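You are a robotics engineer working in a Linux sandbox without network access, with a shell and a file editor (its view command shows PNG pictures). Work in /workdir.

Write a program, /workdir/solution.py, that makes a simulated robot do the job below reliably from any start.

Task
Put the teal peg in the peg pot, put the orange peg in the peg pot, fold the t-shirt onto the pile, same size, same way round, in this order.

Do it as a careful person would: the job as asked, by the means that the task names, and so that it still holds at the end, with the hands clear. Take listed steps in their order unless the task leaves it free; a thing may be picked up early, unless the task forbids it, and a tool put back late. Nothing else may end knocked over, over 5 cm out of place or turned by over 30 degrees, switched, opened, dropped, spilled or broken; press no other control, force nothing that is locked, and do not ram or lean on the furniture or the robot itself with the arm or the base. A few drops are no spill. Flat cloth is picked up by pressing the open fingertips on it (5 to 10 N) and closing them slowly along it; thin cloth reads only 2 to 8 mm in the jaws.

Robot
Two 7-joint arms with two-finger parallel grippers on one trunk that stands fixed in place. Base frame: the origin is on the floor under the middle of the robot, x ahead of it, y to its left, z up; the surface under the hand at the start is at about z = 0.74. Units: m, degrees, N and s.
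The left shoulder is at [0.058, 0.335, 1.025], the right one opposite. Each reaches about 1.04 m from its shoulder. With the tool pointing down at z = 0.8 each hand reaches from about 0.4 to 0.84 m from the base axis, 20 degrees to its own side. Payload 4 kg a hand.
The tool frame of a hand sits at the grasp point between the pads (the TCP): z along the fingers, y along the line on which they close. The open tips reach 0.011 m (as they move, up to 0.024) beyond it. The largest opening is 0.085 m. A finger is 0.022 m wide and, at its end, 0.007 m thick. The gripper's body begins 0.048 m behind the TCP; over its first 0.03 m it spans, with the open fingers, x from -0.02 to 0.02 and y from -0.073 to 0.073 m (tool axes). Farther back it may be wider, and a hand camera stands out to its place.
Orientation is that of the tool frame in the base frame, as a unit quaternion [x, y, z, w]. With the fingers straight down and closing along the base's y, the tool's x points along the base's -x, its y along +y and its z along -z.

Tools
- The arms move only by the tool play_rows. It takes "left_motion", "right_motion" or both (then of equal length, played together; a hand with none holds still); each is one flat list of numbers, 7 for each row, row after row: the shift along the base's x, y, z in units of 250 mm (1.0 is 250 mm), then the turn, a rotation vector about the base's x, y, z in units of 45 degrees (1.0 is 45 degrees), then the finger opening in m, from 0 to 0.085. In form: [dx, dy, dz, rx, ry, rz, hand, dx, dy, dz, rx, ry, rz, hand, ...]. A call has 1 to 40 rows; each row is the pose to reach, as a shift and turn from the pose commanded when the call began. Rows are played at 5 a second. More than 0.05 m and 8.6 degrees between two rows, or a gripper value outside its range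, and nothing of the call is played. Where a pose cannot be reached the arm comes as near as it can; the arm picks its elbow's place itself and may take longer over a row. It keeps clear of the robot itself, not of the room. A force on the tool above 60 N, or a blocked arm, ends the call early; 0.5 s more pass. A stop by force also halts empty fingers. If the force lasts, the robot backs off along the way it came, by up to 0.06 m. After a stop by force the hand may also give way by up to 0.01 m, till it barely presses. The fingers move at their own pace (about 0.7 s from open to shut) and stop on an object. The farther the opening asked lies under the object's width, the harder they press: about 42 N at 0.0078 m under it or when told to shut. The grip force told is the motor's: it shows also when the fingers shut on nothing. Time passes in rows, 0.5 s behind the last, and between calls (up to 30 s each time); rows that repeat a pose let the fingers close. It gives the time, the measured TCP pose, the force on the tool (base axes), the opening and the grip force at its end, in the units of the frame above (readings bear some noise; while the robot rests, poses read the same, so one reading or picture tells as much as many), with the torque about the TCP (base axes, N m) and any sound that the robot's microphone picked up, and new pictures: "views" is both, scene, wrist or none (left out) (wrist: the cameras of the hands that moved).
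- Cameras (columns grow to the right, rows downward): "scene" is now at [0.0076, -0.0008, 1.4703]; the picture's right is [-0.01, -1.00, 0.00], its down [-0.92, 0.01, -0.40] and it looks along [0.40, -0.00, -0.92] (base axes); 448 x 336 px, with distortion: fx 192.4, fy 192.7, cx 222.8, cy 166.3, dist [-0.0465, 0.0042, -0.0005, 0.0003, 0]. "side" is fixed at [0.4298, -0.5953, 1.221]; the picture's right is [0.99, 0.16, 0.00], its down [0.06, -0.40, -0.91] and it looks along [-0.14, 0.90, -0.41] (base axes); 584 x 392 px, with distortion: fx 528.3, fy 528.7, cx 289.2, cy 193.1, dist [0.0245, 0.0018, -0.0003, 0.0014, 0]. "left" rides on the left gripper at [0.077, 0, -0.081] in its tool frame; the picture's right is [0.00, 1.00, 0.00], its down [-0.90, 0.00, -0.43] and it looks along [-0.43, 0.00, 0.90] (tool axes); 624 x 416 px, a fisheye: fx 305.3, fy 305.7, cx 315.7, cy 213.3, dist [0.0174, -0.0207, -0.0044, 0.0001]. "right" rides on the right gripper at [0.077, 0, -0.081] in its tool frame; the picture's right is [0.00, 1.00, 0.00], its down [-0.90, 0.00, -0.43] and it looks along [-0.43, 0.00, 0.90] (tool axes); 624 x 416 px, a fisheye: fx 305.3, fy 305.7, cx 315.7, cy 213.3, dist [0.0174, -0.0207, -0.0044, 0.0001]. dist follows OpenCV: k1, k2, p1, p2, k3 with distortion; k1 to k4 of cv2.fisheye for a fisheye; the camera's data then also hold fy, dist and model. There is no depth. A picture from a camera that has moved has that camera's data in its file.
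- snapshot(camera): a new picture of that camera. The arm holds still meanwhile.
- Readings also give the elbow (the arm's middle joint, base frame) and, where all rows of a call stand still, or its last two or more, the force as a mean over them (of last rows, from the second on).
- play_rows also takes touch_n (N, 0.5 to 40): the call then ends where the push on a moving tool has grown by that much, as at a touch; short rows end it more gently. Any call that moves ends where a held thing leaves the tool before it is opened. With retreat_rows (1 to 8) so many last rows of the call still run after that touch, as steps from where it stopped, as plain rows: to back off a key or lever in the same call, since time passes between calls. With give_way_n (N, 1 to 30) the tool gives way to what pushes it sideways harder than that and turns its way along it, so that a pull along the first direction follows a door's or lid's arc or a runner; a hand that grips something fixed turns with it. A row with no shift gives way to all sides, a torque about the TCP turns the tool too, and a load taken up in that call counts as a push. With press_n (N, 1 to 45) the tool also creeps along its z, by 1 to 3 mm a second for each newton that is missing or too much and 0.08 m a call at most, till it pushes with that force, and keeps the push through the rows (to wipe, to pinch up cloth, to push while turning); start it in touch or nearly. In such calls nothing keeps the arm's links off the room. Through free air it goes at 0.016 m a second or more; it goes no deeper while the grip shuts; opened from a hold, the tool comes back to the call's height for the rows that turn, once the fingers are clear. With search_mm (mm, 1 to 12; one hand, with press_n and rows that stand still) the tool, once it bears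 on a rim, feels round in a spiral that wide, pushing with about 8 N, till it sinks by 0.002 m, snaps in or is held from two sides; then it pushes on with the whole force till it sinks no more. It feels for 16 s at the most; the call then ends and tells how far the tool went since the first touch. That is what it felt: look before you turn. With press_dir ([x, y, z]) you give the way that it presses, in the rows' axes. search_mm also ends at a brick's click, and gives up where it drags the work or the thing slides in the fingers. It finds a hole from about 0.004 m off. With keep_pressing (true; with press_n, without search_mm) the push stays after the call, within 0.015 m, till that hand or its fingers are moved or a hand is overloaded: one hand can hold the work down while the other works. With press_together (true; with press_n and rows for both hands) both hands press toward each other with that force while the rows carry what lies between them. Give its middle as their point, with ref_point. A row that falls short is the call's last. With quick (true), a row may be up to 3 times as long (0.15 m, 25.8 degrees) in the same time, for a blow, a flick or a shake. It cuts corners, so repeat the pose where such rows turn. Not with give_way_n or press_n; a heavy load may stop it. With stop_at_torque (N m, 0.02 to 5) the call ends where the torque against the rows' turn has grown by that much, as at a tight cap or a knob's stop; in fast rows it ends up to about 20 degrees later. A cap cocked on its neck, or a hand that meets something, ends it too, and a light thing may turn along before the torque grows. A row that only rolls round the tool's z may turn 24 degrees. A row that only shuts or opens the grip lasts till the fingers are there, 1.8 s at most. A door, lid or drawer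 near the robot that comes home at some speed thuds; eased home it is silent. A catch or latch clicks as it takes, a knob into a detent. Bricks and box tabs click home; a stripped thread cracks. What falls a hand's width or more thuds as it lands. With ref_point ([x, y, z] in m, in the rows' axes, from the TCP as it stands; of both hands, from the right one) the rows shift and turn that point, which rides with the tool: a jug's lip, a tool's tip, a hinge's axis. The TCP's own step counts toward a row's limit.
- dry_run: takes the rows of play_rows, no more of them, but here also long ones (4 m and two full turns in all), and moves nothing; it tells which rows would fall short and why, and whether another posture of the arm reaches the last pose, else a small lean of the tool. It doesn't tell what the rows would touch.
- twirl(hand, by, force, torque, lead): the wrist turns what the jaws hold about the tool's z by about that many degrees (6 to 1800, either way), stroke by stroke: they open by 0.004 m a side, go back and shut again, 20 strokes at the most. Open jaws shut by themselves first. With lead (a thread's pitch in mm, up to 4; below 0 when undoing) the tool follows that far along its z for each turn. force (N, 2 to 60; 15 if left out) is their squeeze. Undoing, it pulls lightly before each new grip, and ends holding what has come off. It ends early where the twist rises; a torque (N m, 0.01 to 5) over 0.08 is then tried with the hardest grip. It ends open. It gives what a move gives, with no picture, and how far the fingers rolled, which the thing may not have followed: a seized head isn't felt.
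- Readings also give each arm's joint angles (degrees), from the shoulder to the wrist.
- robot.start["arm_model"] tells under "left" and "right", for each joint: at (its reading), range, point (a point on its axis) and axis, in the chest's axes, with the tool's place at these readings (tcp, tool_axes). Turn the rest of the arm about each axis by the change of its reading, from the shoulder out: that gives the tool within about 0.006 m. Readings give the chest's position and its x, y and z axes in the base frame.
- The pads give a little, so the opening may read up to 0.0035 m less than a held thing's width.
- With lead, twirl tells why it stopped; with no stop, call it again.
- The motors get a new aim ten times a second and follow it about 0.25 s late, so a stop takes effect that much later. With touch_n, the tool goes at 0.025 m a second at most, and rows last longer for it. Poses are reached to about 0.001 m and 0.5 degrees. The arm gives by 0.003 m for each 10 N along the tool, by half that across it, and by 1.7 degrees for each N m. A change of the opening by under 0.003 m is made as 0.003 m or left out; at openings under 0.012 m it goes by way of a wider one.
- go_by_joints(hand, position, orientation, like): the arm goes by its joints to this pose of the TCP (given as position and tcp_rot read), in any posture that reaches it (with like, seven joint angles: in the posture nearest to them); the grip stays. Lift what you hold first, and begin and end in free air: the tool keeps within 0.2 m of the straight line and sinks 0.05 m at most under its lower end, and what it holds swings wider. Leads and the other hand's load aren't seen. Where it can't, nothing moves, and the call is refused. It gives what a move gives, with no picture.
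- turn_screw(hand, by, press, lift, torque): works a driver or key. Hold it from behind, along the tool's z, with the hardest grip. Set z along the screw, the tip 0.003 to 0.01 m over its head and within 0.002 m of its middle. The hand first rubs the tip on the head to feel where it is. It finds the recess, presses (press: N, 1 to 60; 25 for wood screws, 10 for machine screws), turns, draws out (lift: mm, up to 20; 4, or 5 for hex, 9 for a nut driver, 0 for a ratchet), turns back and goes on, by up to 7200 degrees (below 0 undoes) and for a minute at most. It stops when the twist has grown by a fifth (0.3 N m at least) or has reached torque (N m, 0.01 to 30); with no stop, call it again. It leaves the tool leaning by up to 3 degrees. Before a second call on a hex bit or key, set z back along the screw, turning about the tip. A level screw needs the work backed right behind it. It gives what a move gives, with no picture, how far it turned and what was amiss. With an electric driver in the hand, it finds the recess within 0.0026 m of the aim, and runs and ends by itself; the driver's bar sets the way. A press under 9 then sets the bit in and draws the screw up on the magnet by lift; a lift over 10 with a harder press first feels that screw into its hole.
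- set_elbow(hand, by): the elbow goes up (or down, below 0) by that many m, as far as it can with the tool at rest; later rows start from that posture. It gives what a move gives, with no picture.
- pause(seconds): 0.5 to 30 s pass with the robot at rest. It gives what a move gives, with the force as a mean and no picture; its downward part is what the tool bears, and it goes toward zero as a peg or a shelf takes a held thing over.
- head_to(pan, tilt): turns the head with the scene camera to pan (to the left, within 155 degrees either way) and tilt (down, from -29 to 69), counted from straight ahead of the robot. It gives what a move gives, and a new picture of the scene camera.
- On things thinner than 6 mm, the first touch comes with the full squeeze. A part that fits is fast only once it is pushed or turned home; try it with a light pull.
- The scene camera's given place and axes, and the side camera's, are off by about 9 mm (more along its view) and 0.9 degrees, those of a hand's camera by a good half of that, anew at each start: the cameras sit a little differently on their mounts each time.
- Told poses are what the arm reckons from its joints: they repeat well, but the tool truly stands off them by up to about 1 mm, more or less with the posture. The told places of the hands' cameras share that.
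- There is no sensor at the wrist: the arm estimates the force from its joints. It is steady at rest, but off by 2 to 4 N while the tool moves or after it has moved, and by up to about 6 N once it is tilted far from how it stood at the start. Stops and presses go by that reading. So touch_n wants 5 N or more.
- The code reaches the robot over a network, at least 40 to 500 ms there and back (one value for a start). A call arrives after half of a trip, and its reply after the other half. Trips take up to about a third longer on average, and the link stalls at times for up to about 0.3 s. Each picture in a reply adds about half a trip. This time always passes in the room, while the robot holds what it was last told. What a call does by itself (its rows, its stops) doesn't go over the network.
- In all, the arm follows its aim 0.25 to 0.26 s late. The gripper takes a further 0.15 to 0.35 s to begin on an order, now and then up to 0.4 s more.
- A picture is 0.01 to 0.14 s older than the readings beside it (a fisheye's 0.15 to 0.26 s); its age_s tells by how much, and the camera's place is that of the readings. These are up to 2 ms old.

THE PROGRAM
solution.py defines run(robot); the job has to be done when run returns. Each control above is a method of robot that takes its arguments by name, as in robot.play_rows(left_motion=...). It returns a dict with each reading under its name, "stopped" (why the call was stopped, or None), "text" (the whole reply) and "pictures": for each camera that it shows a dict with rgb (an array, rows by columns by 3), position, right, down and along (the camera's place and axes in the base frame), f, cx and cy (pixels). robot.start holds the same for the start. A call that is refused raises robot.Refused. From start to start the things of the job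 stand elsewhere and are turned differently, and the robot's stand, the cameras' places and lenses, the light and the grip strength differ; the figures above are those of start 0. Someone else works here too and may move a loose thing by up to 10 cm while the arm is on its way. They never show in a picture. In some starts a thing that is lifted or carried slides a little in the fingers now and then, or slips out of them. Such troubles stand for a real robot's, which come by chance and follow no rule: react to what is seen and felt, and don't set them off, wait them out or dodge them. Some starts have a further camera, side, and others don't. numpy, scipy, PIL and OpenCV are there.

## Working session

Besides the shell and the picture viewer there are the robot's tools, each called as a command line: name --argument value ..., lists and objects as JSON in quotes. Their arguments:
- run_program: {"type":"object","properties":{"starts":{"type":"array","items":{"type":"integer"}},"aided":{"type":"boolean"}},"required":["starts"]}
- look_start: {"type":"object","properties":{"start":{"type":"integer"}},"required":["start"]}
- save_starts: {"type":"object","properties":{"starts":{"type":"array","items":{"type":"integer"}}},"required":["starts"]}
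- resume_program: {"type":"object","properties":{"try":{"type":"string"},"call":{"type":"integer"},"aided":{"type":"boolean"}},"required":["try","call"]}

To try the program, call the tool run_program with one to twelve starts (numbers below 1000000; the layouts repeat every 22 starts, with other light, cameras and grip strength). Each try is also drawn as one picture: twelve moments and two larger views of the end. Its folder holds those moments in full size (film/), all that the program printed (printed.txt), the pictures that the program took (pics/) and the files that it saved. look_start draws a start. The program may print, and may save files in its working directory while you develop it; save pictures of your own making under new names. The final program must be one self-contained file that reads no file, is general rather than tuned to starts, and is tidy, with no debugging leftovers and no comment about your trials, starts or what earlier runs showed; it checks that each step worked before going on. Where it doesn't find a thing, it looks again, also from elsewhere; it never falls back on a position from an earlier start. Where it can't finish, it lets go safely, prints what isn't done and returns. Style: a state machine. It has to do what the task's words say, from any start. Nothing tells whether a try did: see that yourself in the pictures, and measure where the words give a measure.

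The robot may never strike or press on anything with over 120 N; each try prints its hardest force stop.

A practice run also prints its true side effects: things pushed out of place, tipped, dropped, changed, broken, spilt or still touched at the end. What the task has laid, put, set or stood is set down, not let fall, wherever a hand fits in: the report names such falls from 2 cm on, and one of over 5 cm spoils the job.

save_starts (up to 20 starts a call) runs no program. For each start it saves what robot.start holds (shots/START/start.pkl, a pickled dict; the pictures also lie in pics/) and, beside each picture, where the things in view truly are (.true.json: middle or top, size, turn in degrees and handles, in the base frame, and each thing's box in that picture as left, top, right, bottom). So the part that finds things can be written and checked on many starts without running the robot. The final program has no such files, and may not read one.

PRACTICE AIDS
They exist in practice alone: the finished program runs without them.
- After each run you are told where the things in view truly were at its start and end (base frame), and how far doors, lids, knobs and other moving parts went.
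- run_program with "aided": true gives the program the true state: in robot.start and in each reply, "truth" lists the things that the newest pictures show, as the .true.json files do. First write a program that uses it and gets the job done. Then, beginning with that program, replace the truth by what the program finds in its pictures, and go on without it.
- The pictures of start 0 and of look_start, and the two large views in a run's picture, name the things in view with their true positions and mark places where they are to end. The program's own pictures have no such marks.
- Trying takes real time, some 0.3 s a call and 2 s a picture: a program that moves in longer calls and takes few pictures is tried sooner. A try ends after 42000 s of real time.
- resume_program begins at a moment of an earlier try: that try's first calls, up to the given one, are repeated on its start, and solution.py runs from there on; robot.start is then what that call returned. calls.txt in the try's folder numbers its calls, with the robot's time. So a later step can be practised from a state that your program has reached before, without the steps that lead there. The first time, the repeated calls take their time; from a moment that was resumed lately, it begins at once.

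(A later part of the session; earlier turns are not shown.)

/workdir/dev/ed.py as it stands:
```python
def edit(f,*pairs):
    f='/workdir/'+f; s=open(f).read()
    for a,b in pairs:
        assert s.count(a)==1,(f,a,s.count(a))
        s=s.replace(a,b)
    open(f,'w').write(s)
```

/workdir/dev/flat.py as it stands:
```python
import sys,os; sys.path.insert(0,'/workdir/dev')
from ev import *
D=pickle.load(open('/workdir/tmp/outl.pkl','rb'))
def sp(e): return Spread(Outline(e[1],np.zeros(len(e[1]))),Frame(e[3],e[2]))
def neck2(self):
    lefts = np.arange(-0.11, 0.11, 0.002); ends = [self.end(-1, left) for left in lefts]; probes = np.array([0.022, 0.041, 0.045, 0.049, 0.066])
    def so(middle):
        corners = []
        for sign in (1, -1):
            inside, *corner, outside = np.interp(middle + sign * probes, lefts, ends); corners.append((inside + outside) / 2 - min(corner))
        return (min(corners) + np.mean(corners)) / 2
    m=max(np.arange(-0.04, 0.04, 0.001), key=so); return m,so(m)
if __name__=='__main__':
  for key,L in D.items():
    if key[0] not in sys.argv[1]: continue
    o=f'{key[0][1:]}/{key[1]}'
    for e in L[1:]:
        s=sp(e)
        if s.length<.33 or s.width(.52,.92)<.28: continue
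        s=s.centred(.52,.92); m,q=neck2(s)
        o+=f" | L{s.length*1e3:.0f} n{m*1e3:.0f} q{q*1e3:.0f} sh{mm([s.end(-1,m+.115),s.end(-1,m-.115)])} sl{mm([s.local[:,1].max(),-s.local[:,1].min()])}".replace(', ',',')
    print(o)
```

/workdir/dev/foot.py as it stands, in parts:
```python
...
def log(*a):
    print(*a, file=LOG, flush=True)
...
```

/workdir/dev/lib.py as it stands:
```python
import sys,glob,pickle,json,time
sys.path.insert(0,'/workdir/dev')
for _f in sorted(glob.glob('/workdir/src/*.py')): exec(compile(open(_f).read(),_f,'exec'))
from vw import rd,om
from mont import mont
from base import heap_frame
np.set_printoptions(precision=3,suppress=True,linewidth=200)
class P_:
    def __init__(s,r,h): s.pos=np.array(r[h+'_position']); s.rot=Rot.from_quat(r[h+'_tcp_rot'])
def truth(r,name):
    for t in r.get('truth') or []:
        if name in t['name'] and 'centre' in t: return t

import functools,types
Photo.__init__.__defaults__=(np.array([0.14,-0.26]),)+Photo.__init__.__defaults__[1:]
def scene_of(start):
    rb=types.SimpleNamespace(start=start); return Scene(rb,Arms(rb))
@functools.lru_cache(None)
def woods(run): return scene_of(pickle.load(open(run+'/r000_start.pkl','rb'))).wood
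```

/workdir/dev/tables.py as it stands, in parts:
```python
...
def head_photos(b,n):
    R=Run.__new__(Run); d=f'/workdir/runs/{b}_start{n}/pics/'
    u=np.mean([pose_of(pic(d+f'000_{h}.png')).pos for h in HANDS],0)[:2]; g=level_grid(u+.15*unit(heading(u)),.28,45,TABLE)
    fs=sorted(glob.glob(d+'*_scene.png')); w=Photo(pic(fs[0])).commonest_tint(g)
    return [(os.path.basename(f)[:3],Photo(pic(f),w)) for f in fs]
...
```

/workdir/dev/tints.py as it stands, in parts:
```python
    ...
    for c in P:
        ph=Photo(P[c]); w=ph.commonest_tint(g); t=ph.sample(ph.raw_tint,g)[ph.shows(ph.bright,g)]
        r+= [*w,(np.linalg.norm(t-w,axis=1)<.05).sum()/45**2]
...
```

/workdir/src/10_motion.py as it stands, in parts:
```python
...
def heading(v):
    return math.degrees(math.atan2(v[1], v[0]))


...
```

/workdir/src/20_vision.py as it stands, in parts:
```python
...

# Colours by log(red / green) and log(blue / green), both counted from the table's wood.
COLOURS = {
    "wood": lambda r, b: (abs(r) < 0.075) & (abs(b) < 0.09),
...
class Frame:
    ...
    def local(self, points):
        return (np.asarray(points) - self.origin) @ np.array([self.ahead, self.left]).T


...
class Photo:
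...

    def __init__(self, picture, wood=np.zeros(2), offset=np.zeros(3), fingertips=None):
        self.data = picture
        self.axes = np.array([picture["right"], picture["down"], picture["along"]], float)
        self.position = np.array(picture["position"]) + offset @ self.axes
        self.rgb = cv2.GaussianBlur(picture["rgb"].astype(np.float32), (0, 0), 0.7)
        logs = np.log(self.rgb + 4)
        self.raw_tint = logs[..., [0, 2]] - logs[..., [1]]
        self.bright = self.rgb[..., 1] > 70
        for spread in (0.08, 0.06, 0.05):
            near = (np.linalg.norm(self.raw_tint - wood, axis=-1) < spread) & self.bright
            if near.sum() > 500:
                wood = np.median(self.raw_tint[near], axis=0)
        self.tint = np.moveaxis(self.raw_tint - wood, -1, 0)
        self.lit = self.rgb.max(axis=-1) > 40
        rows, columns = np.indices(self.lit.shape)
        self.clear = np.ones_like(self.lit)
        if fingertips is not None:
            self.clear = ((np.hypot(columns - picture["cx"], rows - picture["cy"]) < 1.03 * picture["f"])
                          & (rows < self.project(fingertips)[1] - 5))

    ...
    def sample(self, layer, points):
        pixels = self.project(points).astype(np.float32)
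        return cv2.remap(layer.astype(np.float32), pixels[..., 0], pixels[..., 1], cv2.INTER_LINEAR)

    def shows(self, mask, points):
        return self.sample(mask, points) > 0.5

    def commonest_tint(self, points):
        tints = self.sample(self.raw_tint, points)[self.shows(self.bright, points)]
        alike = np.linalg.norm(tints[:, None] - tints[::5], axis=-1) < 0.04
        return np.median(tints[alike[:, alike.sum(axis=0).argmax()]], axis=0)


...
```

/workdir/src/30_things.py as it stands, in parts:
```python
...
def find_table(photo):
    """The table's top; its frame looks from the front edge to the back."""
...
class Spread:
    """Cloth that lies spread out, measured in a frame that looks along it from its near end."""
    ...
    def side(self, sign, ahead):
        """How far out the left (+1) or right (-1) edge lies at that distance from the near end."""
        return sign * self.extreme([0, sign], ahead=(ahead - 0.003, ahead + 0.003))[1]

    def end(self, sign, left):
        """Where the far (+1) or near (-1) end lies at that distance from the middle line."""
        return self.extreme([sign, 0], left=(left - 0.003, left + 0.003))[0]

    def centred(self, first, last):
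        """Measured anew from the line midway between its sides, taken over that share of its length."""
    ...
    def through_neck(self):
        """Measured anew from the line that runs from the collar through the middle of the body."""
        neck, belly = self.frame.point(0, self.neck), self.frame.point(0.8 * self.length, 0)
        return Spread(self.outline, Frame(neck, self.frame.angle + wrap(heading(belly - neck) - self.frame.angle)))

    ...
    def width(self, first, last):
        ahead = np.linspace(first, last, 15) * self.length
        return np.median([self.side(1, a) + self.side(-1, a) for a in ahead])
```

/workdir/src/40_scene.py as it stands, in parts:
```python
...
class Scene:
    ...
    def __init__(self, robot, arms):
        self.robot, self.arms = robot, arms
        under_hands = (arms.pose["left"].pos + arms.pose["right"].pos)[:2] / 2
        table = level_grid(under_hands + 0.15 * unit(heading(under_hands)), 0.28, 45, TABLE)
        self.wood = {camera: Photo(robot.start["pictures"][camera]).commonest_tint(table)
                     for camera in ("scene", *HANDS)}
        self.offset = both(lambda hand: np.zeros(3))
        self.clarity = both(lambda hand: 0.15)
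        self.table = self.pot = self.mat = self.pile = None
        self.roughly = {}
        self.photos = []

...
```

```bash
cd /workdir; python - <<'E'
import sys; sys.path.insert(0,'dev')
from ed import edit
edit('src/20_vision.py',
('''# Colours by log(red / green) and log(blue / green), both counted from the table's wood.
''','''# A tint is log(red / green) and log(blue / green). Wood has about this one, give or take a camera's cast.
WOOD, MOST_CAST = np.array([0.14, -0.26]), 0.16

# Colours by their tints, counted from that of the table's wood.
'''),
('''    def __init__(self, picture, wood=np.zeros(2), offset=np.zeros(3), fingertips=None):''','''    def __init__(self, picture, wood=WOOD, offset=np.zeros(3), fingertips=None):'''),
('''    def commonest_tint(self, points):
        tints = self.sample(self.raw_tint, points)[self.shows(self.bright, points)]
        alike''','''    def wood_tint(self, points):
        """The commonest tint at these points among those that wood can have."""
        tints = self.sample(self.raw_tint, points)[self.shows(self.bright, points)]
        tints = np.vstack([WOOD, tints[np.linalg.norm(tints - WOOD, axis=1) < MOST_CAST]])
        alike'''))
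edit('src/40_scene.py',('.commonest_tint(table)','.wood_tint(table)'))
E
sed -i 's/commonest_tint/wood_tint/g' dev/*.py
python dev/tints.py
cat > dev/tables2.py <<'E'
import sys,os; sys.path.insert(0,'/workdir/dev')
from tables import *
seen=set(); out={}
for d in sorted(glob.glob('/workdir/runs/*_start*')):
    b,n=os.path.basename(d).split('_start'); n=int(n)
    if int(b)<12 or not os.path.exists(d+'/pics/000_left.png'): continue
    try: H=head_photos(b,n)
    except Exception as e: print(b,n,e); continue
    if len(H)<2: continue
    t0=find_table(H[0][1]); t=find_table(H[1][1])
    f=lambda t:(round(t.frame.angle),*mm([t.length,t.width,t.frame.local(np.zeros(2))[0]+t.length/2])) if t else None
    out.setdefault(n%22,[]).append((n,f(t), 'no first' if not t0 else round(heading(t0.centre))))
for k in sorted(out): print(k,out[k])
E
python dev/tables2.py
```

```text
141
scene [[0.04, 0.08, 0.1, 0.14, 0.19, 0.23, 0.25], [-0.35, -0.33, -0.31, -0.26, -0.22, -0.19, -0.19], [0.29, 0.34, 0.46, 0.63, 0.72, 0.77, 0.78]]
[(373, [0.18, -0.29, 0.29]), (14, [0.15, -0.27, 0.29]), (34, [0.17, -0.28, 0.41]), (329, [0.12, -0.23, 0.41]), (65, [0.09, -0.26, 0.42]), (320, [0.1, -0.26, 0.42])]
left [[0.05, 0.06, 0.09, 0.13, 0.17, 0.19, 0.19], [-0.33, -0.31, -0.29, -0.24, -0.2, -0.16, -0.15], [0.4, 0.41, 0.44, 0.58, 0.67, 0.69, 0.7]]
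[(373, [0.19, -0.31, 0.4]), (320, [0.12, -0.26, 0.41]), (364, [0.17, -0.27, 0.41]), (329, [0.16, -0.23, 0.43]), (34, [0.17, -0.26, 0.43]), (210, [0.14, -0.27, 0.44])]
right [[0.05, 0.07, 0.09, 0.14, 0.18, 0.2, 0.21], [-0.34, -0.33, -0.3, -0.25, -0.21, -0.2, -0.18], [0.34, 0.37, 0.44, 0.59, 0.66, 0.69, 0.71]]
[(14, [0.15, -0.26, 0.34]), (329, [0.17, -0.25, 0.36]), (21, [0.14, -0.21, 0.38]), (210, [0.15, -0.29, 0.42]), (204, [0.21, -0.3, 0.43]), (87, [0.17, -0.24, 0.44])]
[[ 0.32 -0.14]
 [ 0.41 -0.09]
 [ 0.46  0.04]
 [ 0.51  0.23]
 [ 0.52  0.31]]
0 [(88, (1, 851, 1254, -181), -5), (110, (-2, 823, 1230, -162), -4), (88, (-2, 871, 1266, -180), -5), (330, (1, 828, 1242, -170), -5), (352, (2, 814, 1219, -159), -4)]
1 [(89, (0, 824, 1230, -203), -10)]
2 [(90, (-1, 827, 1222, -262), -13), (90, (-1, 827, 1222, -261), -13), (200, (-2, 854, 1262, -265), -12), (200, (-2, 853, 1261, -265), -12), (354, (-2, 811, 1208, -275), -11)]
3 [(91, (2, 807, 1218, -156), -22), (201, (1, 818, 1224, -159), -23), (311, (2, 787, 1213, -148), -23), (333, (0, 854, 1289, -166), -24), (355, (-1, 813, 1228, -178), -23)]
4 [(92, (-1, 825, 1233, -262), -10), (92, (-2, 830, 1235, -261), -10), (92, (-1, 825, 1234, -262), -10), (202, (-2, 884, 1272, -251), -9)]
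5 [(93, (1, 816, 1228, -207), -1), (203, (-2, 817, 1226, -212), 0), (313, (-2, 830, 1240, -209), 2)]
6 [(94, (2, 857, 1263, -155), -6), (94, (1, 857, 1264, -155), -6), (94, (1, 857, 1263, -155), -6), (204, (2, 810, 1220, -155), -9), (204, (2, 809, 1218, -157), -9), (358, (1, 837, 1239, -178), -10)]
7 [(95, (-1, 846, 1260, -261), -11), (95, (-1, 843, 1256, -261), -11), (205, (-2, 859, 1262, -260), -12), (337, (-2, 832, 1233, -256), -13), (359, (-1, 843, 1254, -256), -11)]
8 [(96, (1, 819, 1230, -210), -10), (96, (0, 817, 1220, -219), -10), (206, (-3, 864, 1251, -199), -10)]
9 [(97, (0, 827, 1217, -372), -8), (97, (2, 843, 1220, -369), -8), (97, (2, 848, 1225, -365), -8), (207, (1, 869, 1278, -376), -10), (317, (1, 855, 1259, -363), -10), (339, (0, 819, 1224, -371), -13)]
10 [(98, (1, 861, 1263, -382), -11), (98, (1, 861, 1262, -383), -11), (98, (2, 861, 1273, -374), -11), (208, (0, 835, 1236, -359), -10), (318, (0, 817, 1229, -361), -11), (340, (1, 842, 1242, -364), -12), (362, (0, 831, 1228, -354), -11)]
11 [(99, (1, 846, 1263, -224), -22), (99, (1, 843, 1266, -225), -22), (121, (2, 820, 1237, -209), -21), (99, (1, 849, 1264, -221), -22), (99, (1, 846, 1263, -224), -22), (209, (2, 829, 1223, -201), -18), (319, (0, 840, 1245, -230), -20), (363, (0, 815, 1237, -215), -19)]
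12 [(100, (0, 843, 1247, -415), -6), (100, (0, 844, 1246, -414), -6), (122, (1, 830, 1235, -408), -8), (100, (0, 843, 1248, -414), -6), (210, (0, 787, 1196, -378), -6), (210, (1, 788, 1196, -378), -6), (320, (0, 842, 1226, -408), -7), (342, (1, 860, 1257, -411), -6), (364, (0, 823, 1222, -411), -8)]
13 [(101, (1, 832, 1218, -293), -7), (79, (2, 824, 1227, -281), -7), (211, (2, 840, 1219, -282), -7), (343, (1, 805, 1204, -286), -8)]
15 [(103, (3, 831, 1219, -283), -15), (103, (2, 824, 1217, -287), -15), (81, (1, 843, 1237, -332), -14), (345, (2, 866, 1237, -299), -12), (367, (2, 842, 1233, -312), -15)]
16 [(104, (1, 859, 1264, -304), -7), (104, (1, 864, 1265, -301), -7), (82, (0, 839, 1235, -307), -7), (368, (2, 834, 1232, -296), -6)]
17 [(105, (0, 831, 1230, -362), -11), (347, (1, 844, 1235, -379), -9)]
18 [(84, (1, 813, 1227, -162), -14), (106, (-1, 842, 1259, -159), -11), (84, (1, 817, 1229, -159), -14), (326, (-2, 849, 1253, -160), -13), (348, (0, 816, 1219, -158), -15)]
19 [(107, (1, 845, 1234, -209), -11)]
20 [(108, (0, 850, 1234, -357), -10), (328, (1, 812, 1214, -356), -11), (350, (0, 838, 1234, -368), -10), (372, (1, 832, 1242, -351), -11)]
21 [(87, (-1, 836, 1216, -359), 19), (329, (0, 813, 1202, -366), 18), (351, (0, 822, 1232, -362), 19), (373, (-1, 796, 1135, -346), 8)]
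```

```bash
cd /workdir; python dev/ev.py 023 "[352,364]" 4 "[-4,-3,-2,-1]"; cat dev/strips.py; cat dev/collect.py
```

```text
# fold lines of the strip and size of the packet, from the outline cache
import sys,os; sys.path.insert(0,'/workdir/dev')
from flat import *
A=[.06,.1,.16,.22,.3,.4]
for key,L in D.items():
    if key[0] not in sys.argv[1]: continue
    S=[sp(e) for e in L]
    pk=[i for i,s in enumerate(S) if i and s.length<.3 and s.span<.27]
    if not pk: continue
    i=pk[0]; flat=S[i-3].centred(.52,.92); f=flat.through_neck().frame
    one,two=(Spread(S[k].outline,f) for k in (i-2,i-1)); p=S[i].centred(.15,.8); b=S[i].outline.tightest_box()
    print(f'{key[0][1:]}/{key[1]}','sl',mm([flat.local[:,1].max(),-flat.local[:,1].min()]),'L1',mm([one.side(1,a) for a in A]),'L2',mm([two.side(1,a) for a in A]),'R',mm([two.side(-1,a) for a in A]),'W',mm([two.side(1,a)+two.side(-1,a) for a in A]),'pk',mm([p.length,p.span,p.width(.15,.8),b.width]))
# caches the outlines of all two-handed looks: tmp/outl.pkl {(batch,start):[(k,points,handframe angle)]}
import sys,os; sys.path.insert(0,'/workdir/dev')
from ev import *
from multiprocessing import Pool
F='/workdir/tmp/outl.pkl'
def one(key):
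    R=Run(*key); out=[]
    for k in [k for k in R.looks if k and len(R.looks[k])==2]:
        phs=R.photos(k); g=[p.ground([p.project(pose_of(p.data).pos+pose_of(p.data).rot.apply(CAMERA+.36*CLEAR_SIGHT))],CLOTH)[0] for p in phs]
        o=find_shirt(phs,np.mean(g,0),CLOTH)
        if o: out.append((k,o.points,heading(g[0]-g[1])-90,np.mean(g,0)))
    return key,out
if __name__=='__main__':
    D=pickle.load(open(F,'rb')) if os.path.exists(F) else {}
    keys=[(b,int(d.split('start')[-1])) for b in sys.argv[1].split(',') for d in sorted(glob.glob(f'/workdir/runs/{b}_start*'))]
    with Pool(2) as p: D.update(dict(p.map(one,[k for k in keys if k not in D])))
    pickle.dump(D,open(F,'wb'))
```

View /workdir/tmp/a.png

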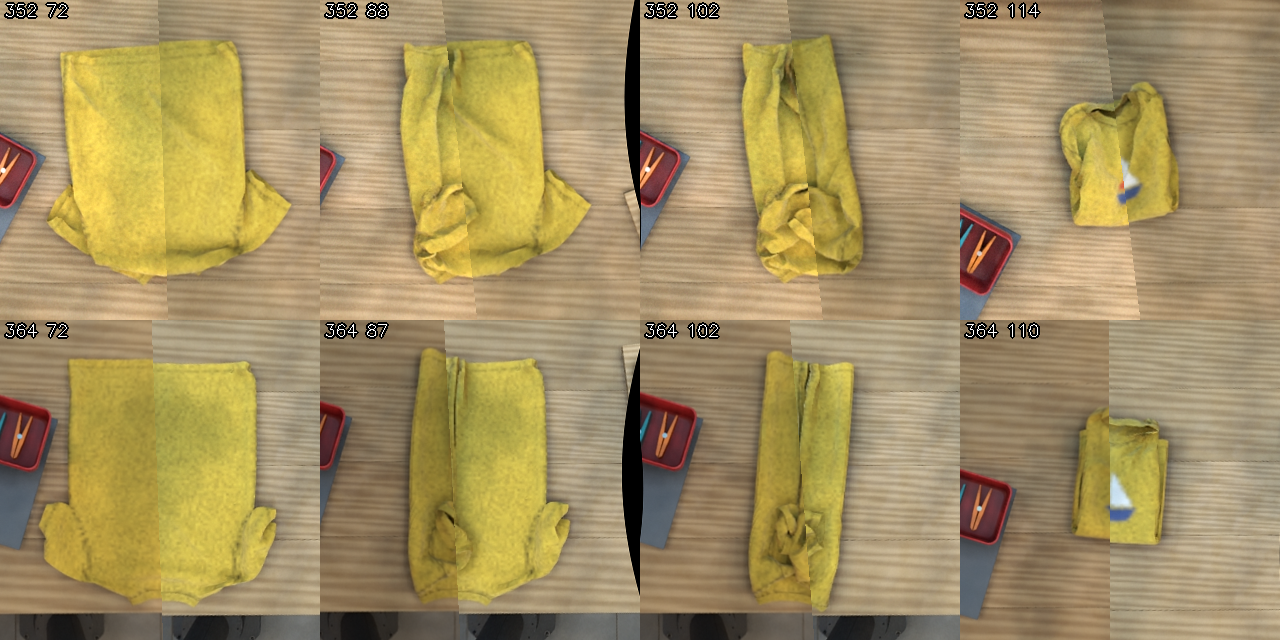

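```bash
cd /workdir; grep -E "^==|PINCH|spread|lane" runs/023_start352/log.txt | cut -c1-220; python dev/ev.py 023 "[352]" 4 all; cat dev/flat.py
```

```text
== survey
== put_teal_peg
== put_orange_peg
== spread_by_cuffs
    lane {'origin': [0.322, -0.0787], 'angle': 1.8}
29 [+179] spread_by_cuffs rest<make_way_for play_rows n6 t70.9  | l [0.35, 0.52, 1.06] F[2.0, 0.3, 0.7] w0.0852 j[-32, 6, 2, 98, 0, 77, 1]
30 [+191] spread_by_cuffs look<close_in play_rows n13 t75.0  | r [0.334, -0.04, 1.018] F[1.7, -2.0, -0.6] w0.0852 j[21, 17, -33, 94, 9, 71, -9]
31 [+208] spread_by_cuffs pinch<pinch play_rows n17 t79.7  | l [0.327, 0.062, 0.793] F[0.6, 0.8, 0.8] w0.04 j[26, 36, -27, 118, 30, 33, -2] | r [0.393, -0.127, 0.794] F[1.0, -2.5, -0.2] w0.04 j[25, 34, -9, 116, 10, 30, -
32 [+232] spread_by_cuffs pinch<pinch play_rows n2 t80.8  | l [0.327, 0.062, 0.765] F[0.6, -0.7, 7.0] w0.04 j[29, 40, -23, 119, 33, 28, -4] | r [0.393, -0.126, 0.765] F[0.2, -1.9, 4.5] w0.04 j[26, 38, -8, 117, 10, 25, -8
33 [+332] spread_by_cuffs pinch<pinch play_rows n2 t84.4  | l [0.328, 0.062, 0.767] F[-0.2, 1.7, 12.5] w0.004 j[28, 39, -23, 119, 33, 28, -4] | r [0.394, -0.125, 0.767] F[0.4, -1.6, 10.2] w0.0048 j[26, 38, -8, 117, 10, 2
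    PINCH {'tag': 'spread_by_cuffs', 'call': 31, 'hands': {'left': ([0.3276, 0.0632, 0.7389], 107.6, 0.04, 0.004), 'right': ([0.3937, -0.126, 0.7389], 139.5, 0.04, 0.0048)}}
34 [+458] spread_by_cuffs carry<carry play_rows n10 t87.8  | l [0.295, 0.133, 1.11] F[0.4, -1.0, 0.9] w0.004 j[-4, 0, -44, 95, 0, 85, 48] | r [0.308, -0.291, 1.111] F[1.4, -1.2, -0.2] w0.0044 j[12, -9, 2, 102, 0, 86, -97
35 [+611] spread_by_cuffs carry<carry play_rows n13 t91.3  | l [0.576, 0.122, 0.776] F[0.0, -0.1, 1.1] w0.004 j[6, 54, -29, 81, 30, 52, 44] | r [0.587, -0.263, 0.777] F[0.3, -2.7, 0.6] w0.0044 j[10, 47, 5, 88, -5, 44, -9
36 [+661] spread_by_cuffs let_go<lay_by_cuffs play_rows n1 t92.8  | l [0.576, 0.122, 0.776] F[-0.1, -0.2, 1.0] w0.03 j[6, 54, -29, 81, 30, 52, 44] | r [0.587, -0.263, 0.777] F[0.3, -2.6, 0.5] w0.0304 j[10, 47, 5, 88, -5,
37 [+692] spread_by_cuffs let_go<lay_by_cuffs play_rows n3 t94.3  | l [0.576, 0.121, 0.877] F[-0.4, 1.0, 2.1] w0.03 j[4, 46, -34, 76, 27, 65, 47] | r [0.587, -0.262, 0.877] F[0.9, 0.3, 0.0] w0.0304 j[11, 39, 6, 84, -4, 5
38 [+709] spread_by_cuffs look<spread play_rows n24 t99.9  | l [0.453, 0.046, 1.018] F[2.1, 0.9, 1.2] w0.0832 j[40, 25, 7, 80, -3, 75, -125] | r [0.46, -0.195, 1.018] F[1.5, -2.8, 0.3] w0.0828 j[22, 17, 4, 92, -1, 71, -1
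    spread {'origin': [0.3644, -0.0773], 'angle': 1.8} len 0.305 area 0.0903
== turn_over
    lane {'origin': [0.311, -0.049], 'angle': 1.8}
    PINCH {'tag': 'turn_over', 'call': 39, 'hands': {'left': ([0.3806, 0.0076, 0.7385], 101.4, 0.03, 0.0028), 'right': ([0.4365, -0.2666, 0.7385], 101.4, 0.03, 0.0032)}}
45 [+1444] turn_over look<spread play_rows n27 t130.8  | l [0.525, 0.079, 1.018] F[1.2, 0.6, 1.6] w0.0832 j[30, 31, 2, 69, -1, 80, -119] | r [0.531, -0.162, 1.018] F[1.5, -1.9, 0.2] w0.0836 j[21, 27, 2, 76, 0, 76, -107]
    spread {'origin': [0.3201, -0.0487], 'angle': 1.8} len 0.449 area 0.1267
== smooth_out
    lane {'origin': [0.311, -0.049], 'angle': 1.8}
    PINCH {'tag': 'smooth_out', 'call': 46, 'hands': {'left': ([0.3897, 0.0528, 0.7385], 76.0, 0.03, 0.004), 'right': ([0.4029, -0.186, 0.7385], 110.5, 0.03, 0.0032)}}
52 [+2056] smooth_out look<spread play_rows n25 t161.3  | l [0.524, 0.079, 1.017] F[0.2, -1.3, 0.8] w0.0852 j[28, 31, -1, 69, 0, 79, -120] | r [0.531, -0.163, 1.018] F[-1.2, -2.3, 0.2] w0.0828 j[23, 27, 6, 76, -3, 77, -1
    spread {'origin': [0.3191, -0.0488], 'angle': 1.8} len 0.416 area 0.1291
== fold_left_side
    PINCH {'tag': 'fold_left_side', 'call': 54, 'hands': {'right': ([0.4176, 0.1439, 0.7385], 226.3, 0.03, 0.0028)}}
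    PINCH {'tag': 'fold_left_side', 'call': 58, 'hands': {'left': ([0.6927, 0.1261, 0.7423], 186.3, 0.03, 0.0024)}}
64 [+2590] fold_left_side look<spread play_rows n20 t196.1  | l [0.515, 0.082, 1.017] F[0.2, 0.7, 1.2] w0.0852 j[16, 32, -21, 71, 11, 79, -133] | r [0.541, -0.158, 1.018] F[2.0, -1.7, 0.6] w0.0848 j[12, 30, -14, 73, 7, 7
    spread {'origin': [0.3241, -0.0604], 'angle': 6.3} len 0.421 area 0.1003
== fold_right_side
    PINCH {'tag': 'fold_right_side', 'call': 66, 'hands': {'left': ([0.4418, -0.2477, 0.7385], 146.3, 0.03, 0.0028)}}
    PINCH {'tag': 'fold_right_side', 'call': 70, 'hands': {'right': ([0.7092, -0.1569, 0.7423], 186.3, 0.03, 0.0024)}}
76 [+3256] fold_right_side look<spread play_rows n20 t229.1  | l [0.52, 0.082, 1.018] F[0.7, -0.5, 1.2] w0.0852 j[19, 32, -16, 70, 8, 79, -131] | r [0.546, -0.157, 1.018] F[1.3, -1.4, 0.4] w0.0852 j[10, 30, -17, 72, 8, 7
    spread {'origin': [0.3235, -0.0605], 'angle': 6.3} len 0.421 area 0.0709
== fold_across
    PINCH {'tag': 'fold_across', 'call': 77, 'hands': {'left': ([0.3487, 0.018, 0.7397], 96.9, 0.045, 0.0068), 'right': ([0.3602, -0.1189, 0.7397], 96.9, 0.04, 0.0048)}}
85 [+4517] fold_across look<spread play_rows n26 t261.7  | l [0.634, 0.104, 1.018] F[1.2, 1.1, -0.1] w0.0852 j[12, 48, -27, 42, 20, 93, -127] | r [0.661, -0.134, 1.018] F[1.8, -1.4, -0.2] w0.0852 j[15, 50, -12, 36, 9, 95
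    spread {'origin': [0.558, -0.0258], 'angle': 6.9} len 0.236 area 0.0394
== stack
    PINCH {'tag': 'stack', 'call': 89, 'hands': {'left': ([0.621, 0.0649, 0.7415], 210.4, 0.05, 0.0088), 'right': ([0.7054, -0.0785, 0.7418], 210.4, 0.055, 0.006)}}
== straighten
== finish
import sys,os; sys.path.insert(0,'/workdir/dev')
from ev import *
D=pickle.load(open('/workdir/tmp/outl.pkl','rb'))
def sp(e): return Spread(Outline(e[1],np.zeros(len(e[1]))),Frame(e[3],e[2]))
def neck2(self):
    lefts = np.arange(-0.11, 0.11, 0.002); ends = [self.end(-1, left) for left in lefts]; probes = np.array([0.022, 0.041, 0.045, 0.049, 0.066])
    def so(middle):
        corners = []
        for sign in (1, -1):
            inside, *corner, outside = np.interp(middle + sign * probes, lefts, ends); corners.append((inside + outside) / 2 - min(corner))
        return (min(corners) + np.mean(corners)) / 2
    m=max(np.arange(-0.04, 0.04, 0.001), key=so); return m,so(m)
if __name__=='__main__':
  for key,L in D.items():
    if key[0] not in sys.argv[1]: continue
    o=f'{key[0][1:]}/{key[1]}'
    for e in L[1:]:
        s=sp(e)
        if s.length<.33 or s.width(.52,.92)<.28: continue
        s=s.centred(.52,.92); m,q=neck2(s)
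        o+=f" | L{s.length*1e3:.0f} n{m*1e3:.0f} q{q*1e3:.0f} sh{mm([s.end(-1,m+.115),s.end(-1,m-.115)])} sl{mm([s.local[:,1].max(),-s.local[:,1].min()])}".replace(', ',',')
    print(o)
```

View /workdir/tmp/a.png

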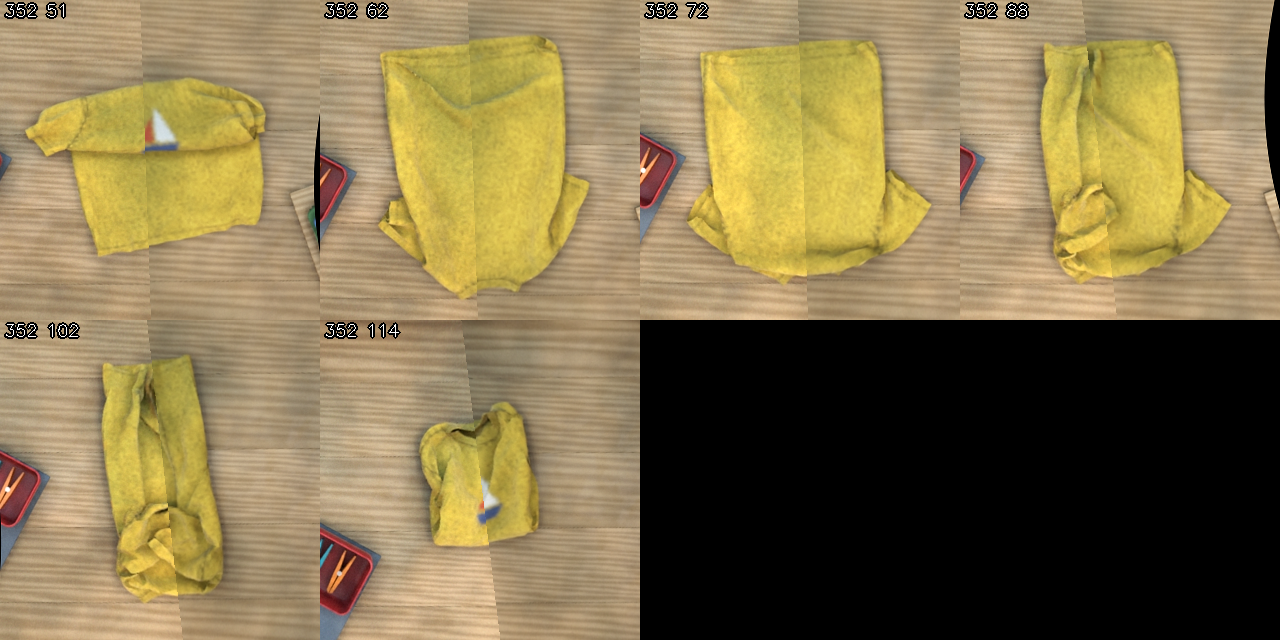

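```bash
cd /workdir; python dev/collect.py 017,018,019,020,021,022,023 2>&1 | tail -3; cat > dev/flat2.py <<'E'
import sys,os; sys.path.insert(0,'/workdir/dev')
from flat import *
def score(self):
    lefts = np.arange(-0.13, 0.13, 0.002); ends = [self.end(-1, left) for left in lefts]; probes = np.array([-0.023, -0.004, 0, 0.004, 0.021])
    def so(middle, half):
        c = []
        for sign in (1, -1):
            inside, *corner, outside = np.interp(middle + sign * (half + probes), lefts, ends); c.append((inside + outside) / 2 - min(corner))
        return (min(c) + np.mean(c)) / 2, min(c)
    return max((*so(m, h), m, h) for m in np.arange(-0.04, 0.04, 0.001) for h in (0.045, 0.051, 0.057, 0.063))
if __name__=='__main__':
  rows=[]
  for key,L in D.items():
    S=[sp(e) for e in L]
    pk=[i for i,s in enumerate(S) if i and s.length<.3 and s.span<.27]
    if not pk or key[0]<'016': continue
    i=pk[0]; s=S[i-3].centred(.52,.92); q,mn,m,h=score(s); f=s.through_neck().frame; two=Spread(S[i-1].outline,f); p=S[i].centred(.15,.8)
    A=[.06,.1,.16,.3,.4]
    rows.append((q,f"{key[0][1:]}/{key[1]:3d} n{i-3} L{s.length*1e3:.0f} W{s.width(.52,.92)*1e3:.0f} A{s.outline.area*1e4:.0f} q{q*1e3:4.1f} min{mn*1e3:4.1f} m{m*1e3:3.0f} h{h*1e3:.0f} sh{mm([s.end(-1,m+.115),s.end(-1,m-.115)])} sl{mm([s.local[:,1].max(),-s.local[:,1].min()])} strip{mm([two.side(1,a)+two.side(-1,a) for a in A])} pk{mm([p.length,p.span])} fill{p.outline.area/p.length/p.span:.2f}".replace(', ',',')))
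  for q,r in sorted(rows): print(r)
E
python dev/flat2.py
```

```text
    raise self._value
KeyError: 0
17/204 n2 L422 W320 A1373 q 5.6 min 5.2 m 21 h63 sh[42,15] sl[224,237] strip[190,192,180,177,166] pk[219,203] fill0.88
19/311 n8 L441 W322 A1413 q 6.9 min 6.0 m  1 h57 sh[37,33] sl[214,210] strip[168,172,167,158,142] pk[231,169] fill0.91
16/ 81 n2 L436 W330 A1466 q 7.1 min 5.9 m-13 h57 sh[33,38] sl[218,250] strip[169,168,165,166,163] pk[229,176] fill0.90
16/ 90 n2 L437 W318 A1370 q 7.5 min 5.7 m -8 h45 sh[21,37] sl[209,210] strip[169,172,165,165,157] pk[231,185] fill0.89
17/211 n2 L437 W320 A1427 q 7.6 min 6.1 m  0 h51 sh[39,34] sl[207,246] strip[173,180,172,169,167] pk[238,183] fill0.90
22/333 n2 L434 W322 A1420 q 7.7 min 6.7 m  2 h51 sh[29,28] sl[207,241] strip[148,148,144,146,148] pk[239,166] fill0.86
17/206 n2 L438 W317 A1401 q 7.8 min 6.6 m  1 h45 sh[31,29] sl[205,236] strip[176,179,171,168,165] pk[229,183] fill0.90
23/354 n2 L437 W312 A1379 q 7.8 min 7.8 m -1 h45 sh[35,31] sl[187,222] strip[168,169,165,157,145] pk[221,171] fill0.86
23/358 n2 L435 W318 A1365 q 8.1 min 7.4 m-11 h45 sh[25,35] sl[236,179] strip[176,182,182,181,181] pk[237,185] fill0.90
22/337 n3 L434 W321 A1369 q 8.1 min 6.8 m -3 h45 sh[23,38] sl[210,209] strip[169,167,164,171,171] pk[246,198] fill0.80
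23/352 n2 L418 W313 A1304 q 8.2 min 7.4 m-14 h51 sh[30,34] sl[199,230] strip[188,184,182,178,159] pk[235,197] fill0.85
23/364 n2 L434 W328 A1409 q 8.2 min 7.0 m -6 h51 sh[33,33] sl[217,199] strip[151,159,156,159,155] pk[223,159] fill0.90
19/210 n2 L439 W325 A1462 q 8.4 min 8.0 m-14 h45 sh[22,28] sl[232,228] strip[168,171,171,168,160] pk[256,194] fill0.79
17/202 n3 L423 W326 A1403 q 8.6 min 7.9 m 11 h45 sh[30,17] sl[207,234] strip[181,182,175,174,168] pk[237,194] fill0.88
17/203 n3 L438 W326 A1454 q 9.0 min 8.8 m  0 h51 sh[35,33] sl[240,223] strip[161,169,166,168,166] pk[227,179] fill0.90
17/207 n4 L431 W327 A1413 q 9.2 min 8.7 m 12 h51 sh[34,18] sl[205,228] strip[166,174,171,169,161] pk[248,184] fill0.85
17/209 n4 L429 W327 A1397 q 9.2 min 8.1 m-12 h45 sh[24,35] sl[218,202] strip[177,178,171,172,167] pk[231,178] fill0.91
22/330 n3 L427 W323 A1374 q 9.3 min 9.2 m -2 h57 sh[32,33] sl[199,218] strip[175,172,167,172,171] pk[223,183] fill0.87
23/363 n2 L439 W316 A1388 q 9.5 min 9.2 m  4 h51 sh[35,28] sl[215,217] strip[167,172,171,166,160] pk[230,182] fill0.91
23/368 n2 L435 W329 A1446 q 9.5 min 8.9 m  1 h57 sh[29,30] sl[209,238] strip[169,171,167,169,165] pk[241,174] fill0.89
22/350 n2 L435 W328 A1479 q 9.6 min 8.8 m -9 h51 sh[27,37] sl[245,245] strip[155,162,162,166,173] pk[235,174] fill0.88
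22/339 n3 L427 W318 A1379 q 9.7 min 8.1 m-10 h51 sh[33,43] sl[202,234] strip[176,180,168,164,155] pk[224,174] fill0.91
19/329 n5 L436 W327 A1411 q 9.7 min 8.7 m -2 h51 sh[31,31] sl[208,224] strip[175,178,176,170,150] pk[240,192] fill0.86
23/355 n3 L439 W321 A1403 q 9.8 min 9.3 m 10 h57 sh[38,26] sl[214,215] strip[162,163,159,168,165] pk[240,173] fill0.88
19/320 n4 L441 W335 A1470 q 9.9 min 8.9 m-11 h51 sh[30,35] sl[241,210] strip[178,177,172,172,159] pk[241,183] fill0.87
22/345 n2 L427 W316 A1382 q10.0 min 9.3 m  6 h51 sh[39,17] sl[212,237] strip[164,165,160,156,144] pk[233,164] fill0.88
16/ 98 n2 L437 W330 A1475 q10.0 min 9.6 m  2 h57 sh[35,30] sl[214,244] strip[158,163,162,172,177] pk[233,183] fill0.89
22/347 n2 L433 W323 A1417 q10.0 min 9.1 m  7 h45 sh[42,25] sl[235,228] strip[177,180,171,171,164] pk[229,183] fill0.87
23/359 n2 L438 W327 A1430 q10.0 min 9.6 m -3 h51 sh[33,32] sl[210,218] strip[172,172,166,167,165] pk[229,178] fill0.89
16/ 94 n2 L428 W316 A1369 q10.1 min 9.6 m -1 h51 sh[30,34] sl[225,215] strip[167,168,162,166,155] pk[224,173] fill0.91
23/362 n2 L439 W330 A1474 q10.3 min 9.8 m  4 h45 sh[41,29] sl[219,249] strip[159,164,162,161,155] pk[230,166] fill0.91
16/ 84 n2 L436 W318 A1419 q10.6 min10.3 m -3 h51 sh[34,37] sl[233,228] strip[162,166,162,162,164] pk[217,172] fill0.95
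19/319 n5 L439 W318 A1400 q10.6 min 9.8 m  8 h57 sh[34,26] sl[219,209] strip[160,163,162,165,155] pk[233,177] fill0.90
16/ 92 n2 L440 W322 A1408 q10.7 min10.5 m -2 h57 sh[41,34] sl[188,239] strip[154,163,162,166,165] pk[230,176] fill0.91
17/208 n3 L434 W324 A1399 q10.7 min10.0 m -7 h57 sh[30,35] sl[210,230] strip[175,179,167,163,151] pk[236,180] fill0.88
19/328 n4 L440 W327 A1449 q10.8 min10.5 m -3 h63 sh[32,34] sl[232,218] strip[164,167,165,162,152] pk[238,171] fill0.90
16/ 96 n2 L428 W322 A1423 q10.9 min10.8 m -8 h51 sh[29,28] sl[235,236] strip[174,178,174,169,159] pk[229,181] fill0.92
22/351 n3 L426 W315 A1359 q11.0 min10.5 m-21 h51 sh[24,40] sl[201,229] strip[167,171,169,175,180] pk[236,183] fill0.86
16/ 88 n2 L436 W324 A1447 q11.1 min10.7 m  6 h57 sh[36,30] sl[243,225] strip[157,167,163,174,174] pk[238,182] fill0.89
17/205 n2 L442 W320 A1434 q11.1 min10.5 m -1 h51 sh[32,33] sl[233,217] strip[179,177,174,175,169] pk[226,183] fill0.91
16/ 91 n2 L436 W319 A1449 q11.1 min10.3 m -9 h45 sh[23,36] sl[237,236] strip[185,187,178,171,158] pk[237,191] fill0.87
19/326 n4 L444 W333 A1509 q11.2 min11.1 m  2 h57 sh[37,31] sl[229,246] strip[163,163,166,168,165] pk[240,173] fill0.88
22/340 n5 L438 W317 A1386 q11.3 min10.4 m-18 h51 sh[25,40] sl[194,245] strip[180,184,176,178,175] pk[234,180] fill0.91
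16/ 99 n2 L437 W321 A1453 q11.4 min11.1 m -1 h57 sh[36,34] sl[243,245] strip[150,155,154,156,148] pk[229,164] fill0.90
16/ 89 n2 L435 W316 A1387 q11.5 min11.2 m -4 h57 sh[31,36] sl[214,223] strip[172,173,166,163,158] pk[230,171] fill0.91
17/201 n2 L442 W318 A1428 q11.5 min11.2 m -9 h57 sh[34,40] sl[223,240] strip[159,167,168,169,163] pk[230,175] fill0.91
23/367 n2 L439 W324 A1459 q11.7 min11.6 m -2 h57 sh[30,30] sl[224,242] strip[165,169,163,165,162] pk[222,175] fill0.91
22/343 n3 L429 W319 A1386 q11.9 min11.4 m -3 h57 sh[31,28] sl[206,221] strip[158,163,158,161,155] pk[222,168] fill0.92
19/318 n5 L437 W330 A1425 q12.2 min12.1 m  7 h57 sh[40,30] sl[219,209] strip[155,164,162,164,168] pk[218,174] fill0.89
19/317 n5 L440 W320 A1378 q12.3 min11.8 m  0 h57 sh[33,34] sl[200,212] strip[153,159,157,157,148] pk[229,166] fill0.87
23/372 n2 L439 W317 A1452 q12.4 min12.2 m  3 h57 sh[37,29] sl[235,242] strip[181,179,175,169,163] pk[229,182] fill0.90
16/100 n2 L443 W326 A1403 q12.5 min12.2 m -2 h51 sh[38,39] sl[203,203] strip[185,186,175,167,159] pk[230,180] fill0.90
22/342 n2 L442 W321 A1410 q13.0 min13.0 m-17 h57 sh[30,48] sl[209,238] strip[164,172,165,160,153] pk[241,168] fill0.88
19/200 n4 L438 W322 A1386 q13.0 min12.8 m -2 h57 sh[33,41] sl[186,235] strip[169,174,171,168,166] pk[233,175] fill0.92
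19/204 n3 L433 W319 A1386 q13.2 min13.1 m -3 h57 sh[28,36] sl[222,228] strip[176,176,167,173,164] pk[221,180] fill0.89
17/200 n3 L442 W315 A1408 q13.3 min13.1 m -2 h51 sh[32,37] sl[217,233] strip[183,190,183,177,167] pk[234,196] fill0.86
19/313 n5 L459 W327 A1469 q13.5 min12.5 m  4 h63 sh[23,54] sl[235,217] strip[166,165,164,164,164] pk[259,180] fill0.81
22/348 n3 L444 W320 A1405 q13.7 min13.7 m -4 h57 sh[27,46] sl[216,227] strip[182,185,174,171,161] pk[234,179] fill0.89
```

```bash
cd /workdir; python dev/ev.py 022 "[342,345,347,339,340,350]" 6 && cp tmp/a.png tmp/b.png; python dev/ev.py 023 "[364,367,372,362,368,363]" 6; python - <<'E'
import cv2,numpy as np
a=cv2.imread('/workdir/tmp/a.png'); b=cv2.imread('/workdir/tmp/b.png'); cv2.imwrite('/workdir/tmp/a.png',np.vstack([b,a]))
E
grep -H -E "SHORT|SHIFT" runs/02[23]_start*/log.txt | sed 's/runs.//; s/.log.txt//' | tr -s ' ' | paste - - | head -30
```

```text
342 looks 6 pile [218, 179] size [238, 186] overhang back/collar [1, 19] right/left [17, -10] fill 0.82
342 looks 6 pile [218, 179] size [236, 190] overhang back/collar [2, 16] right/left [14, -3] fill 0.8
345 looks 6 pile [217, 179] size [232, 176] overhang back/collar [8, 8] right/left [-3, -1] fill 0.84
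347 looks 6 pile [218, 180] size [236, 185] overhang back/collar [4, 15] right/left [4, 2] fill 0.86
339 looks 7 pile [217, 179] size [222, 189] overhang back/collar [-6, 11] right/left [9, 0] fill 0.86
340 looks 9 pile [219, 182] size [230, 206] overhang back/collar [0, 10] right/left [22, 1] fill 0.84
340 looks 9 pile [219, 182] size [229, 197] overhang back/collar [2, 7] right/left [17, -2] fill 0.89
350 looks 6 pile [217, 180] size [225, 173] overhang back/collar [4, 4] right/left [-14, 7] fill 0.86
364 looks 6 pile [216, 178] size [242, 178] overhang back/collar [3, 23] right/left [5, -4] fill 0.77
367 looks 6 pile [218, 182] size [233, 192] overhang back/collar [-2, 16] right/left [3, 7] fill 0.79
372 looks 6 pile [218, 179] size [228, 186] overhang back/collar [-5, 14] right/left [1, 6] fill 0.84
362 looks 6 pile [219, 181] size [230, 168] overhang back/collar [5, 6] right/left [4, -17] fill 0.85
368 looks 6 pile [217, 179] size [230, 187] overhang back/collar [3, 10] right/left [2, 5] fill 0.85
363 looks 6 pile [221, 182] size [233, 188] overhang back/collar [7, 5] right/left [-16, 22] fill 0.82
363 looks 6 pile [221, 182] size [230, 196] overhang back/collar [5, 5] right/left [10, 4] fill 0.81
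022_start330: SHORT 0.0 20 left	022_start333: SHORT 0.0 20 left
022_start337: SHORT 0.0 20 left	022_start337: SHIFT [-0.0057, -0.012]
022_start339: SHORT 0.0 20 left	022_start340: SHORT 0.0 20 left
022_start340: SHIFT [-0.0046, 0.0089]	022_start342: SHORT 0.044 30 left
022_start342: SHIFT [-0.0023, 0.0135]	022_start343: SHORT 0.0 20 left
022_start345: SHORT 0.02 20 left	022_start347: SHORT 0.012 20 left
022_start348: SHORT 0.0 20 left	022_start350: SHORT 0.016 30 left
022_start351: SHORT 0.0 10 left	023_start352: SHORT 0.0 20 left
023_start354: SHORT 0.0 20 left	023_start355: SHORT 0.0 20 left
023_start358: SHORT 0.0 20 left	023_start359: SHORT 0.0 20 left
023_start362: SHORT 0.0 20 left	023_start363: SHORT 0.028 30 left
023_start363: SHIFT [-0.0075, -0.0175]	023_start364: SHORT 0.052 30 left
023_start367: SHORT 0.02 20 left	023_start368: SHORT 0.0 20 left
023_start372: SHORT 0.004 30 left	
```

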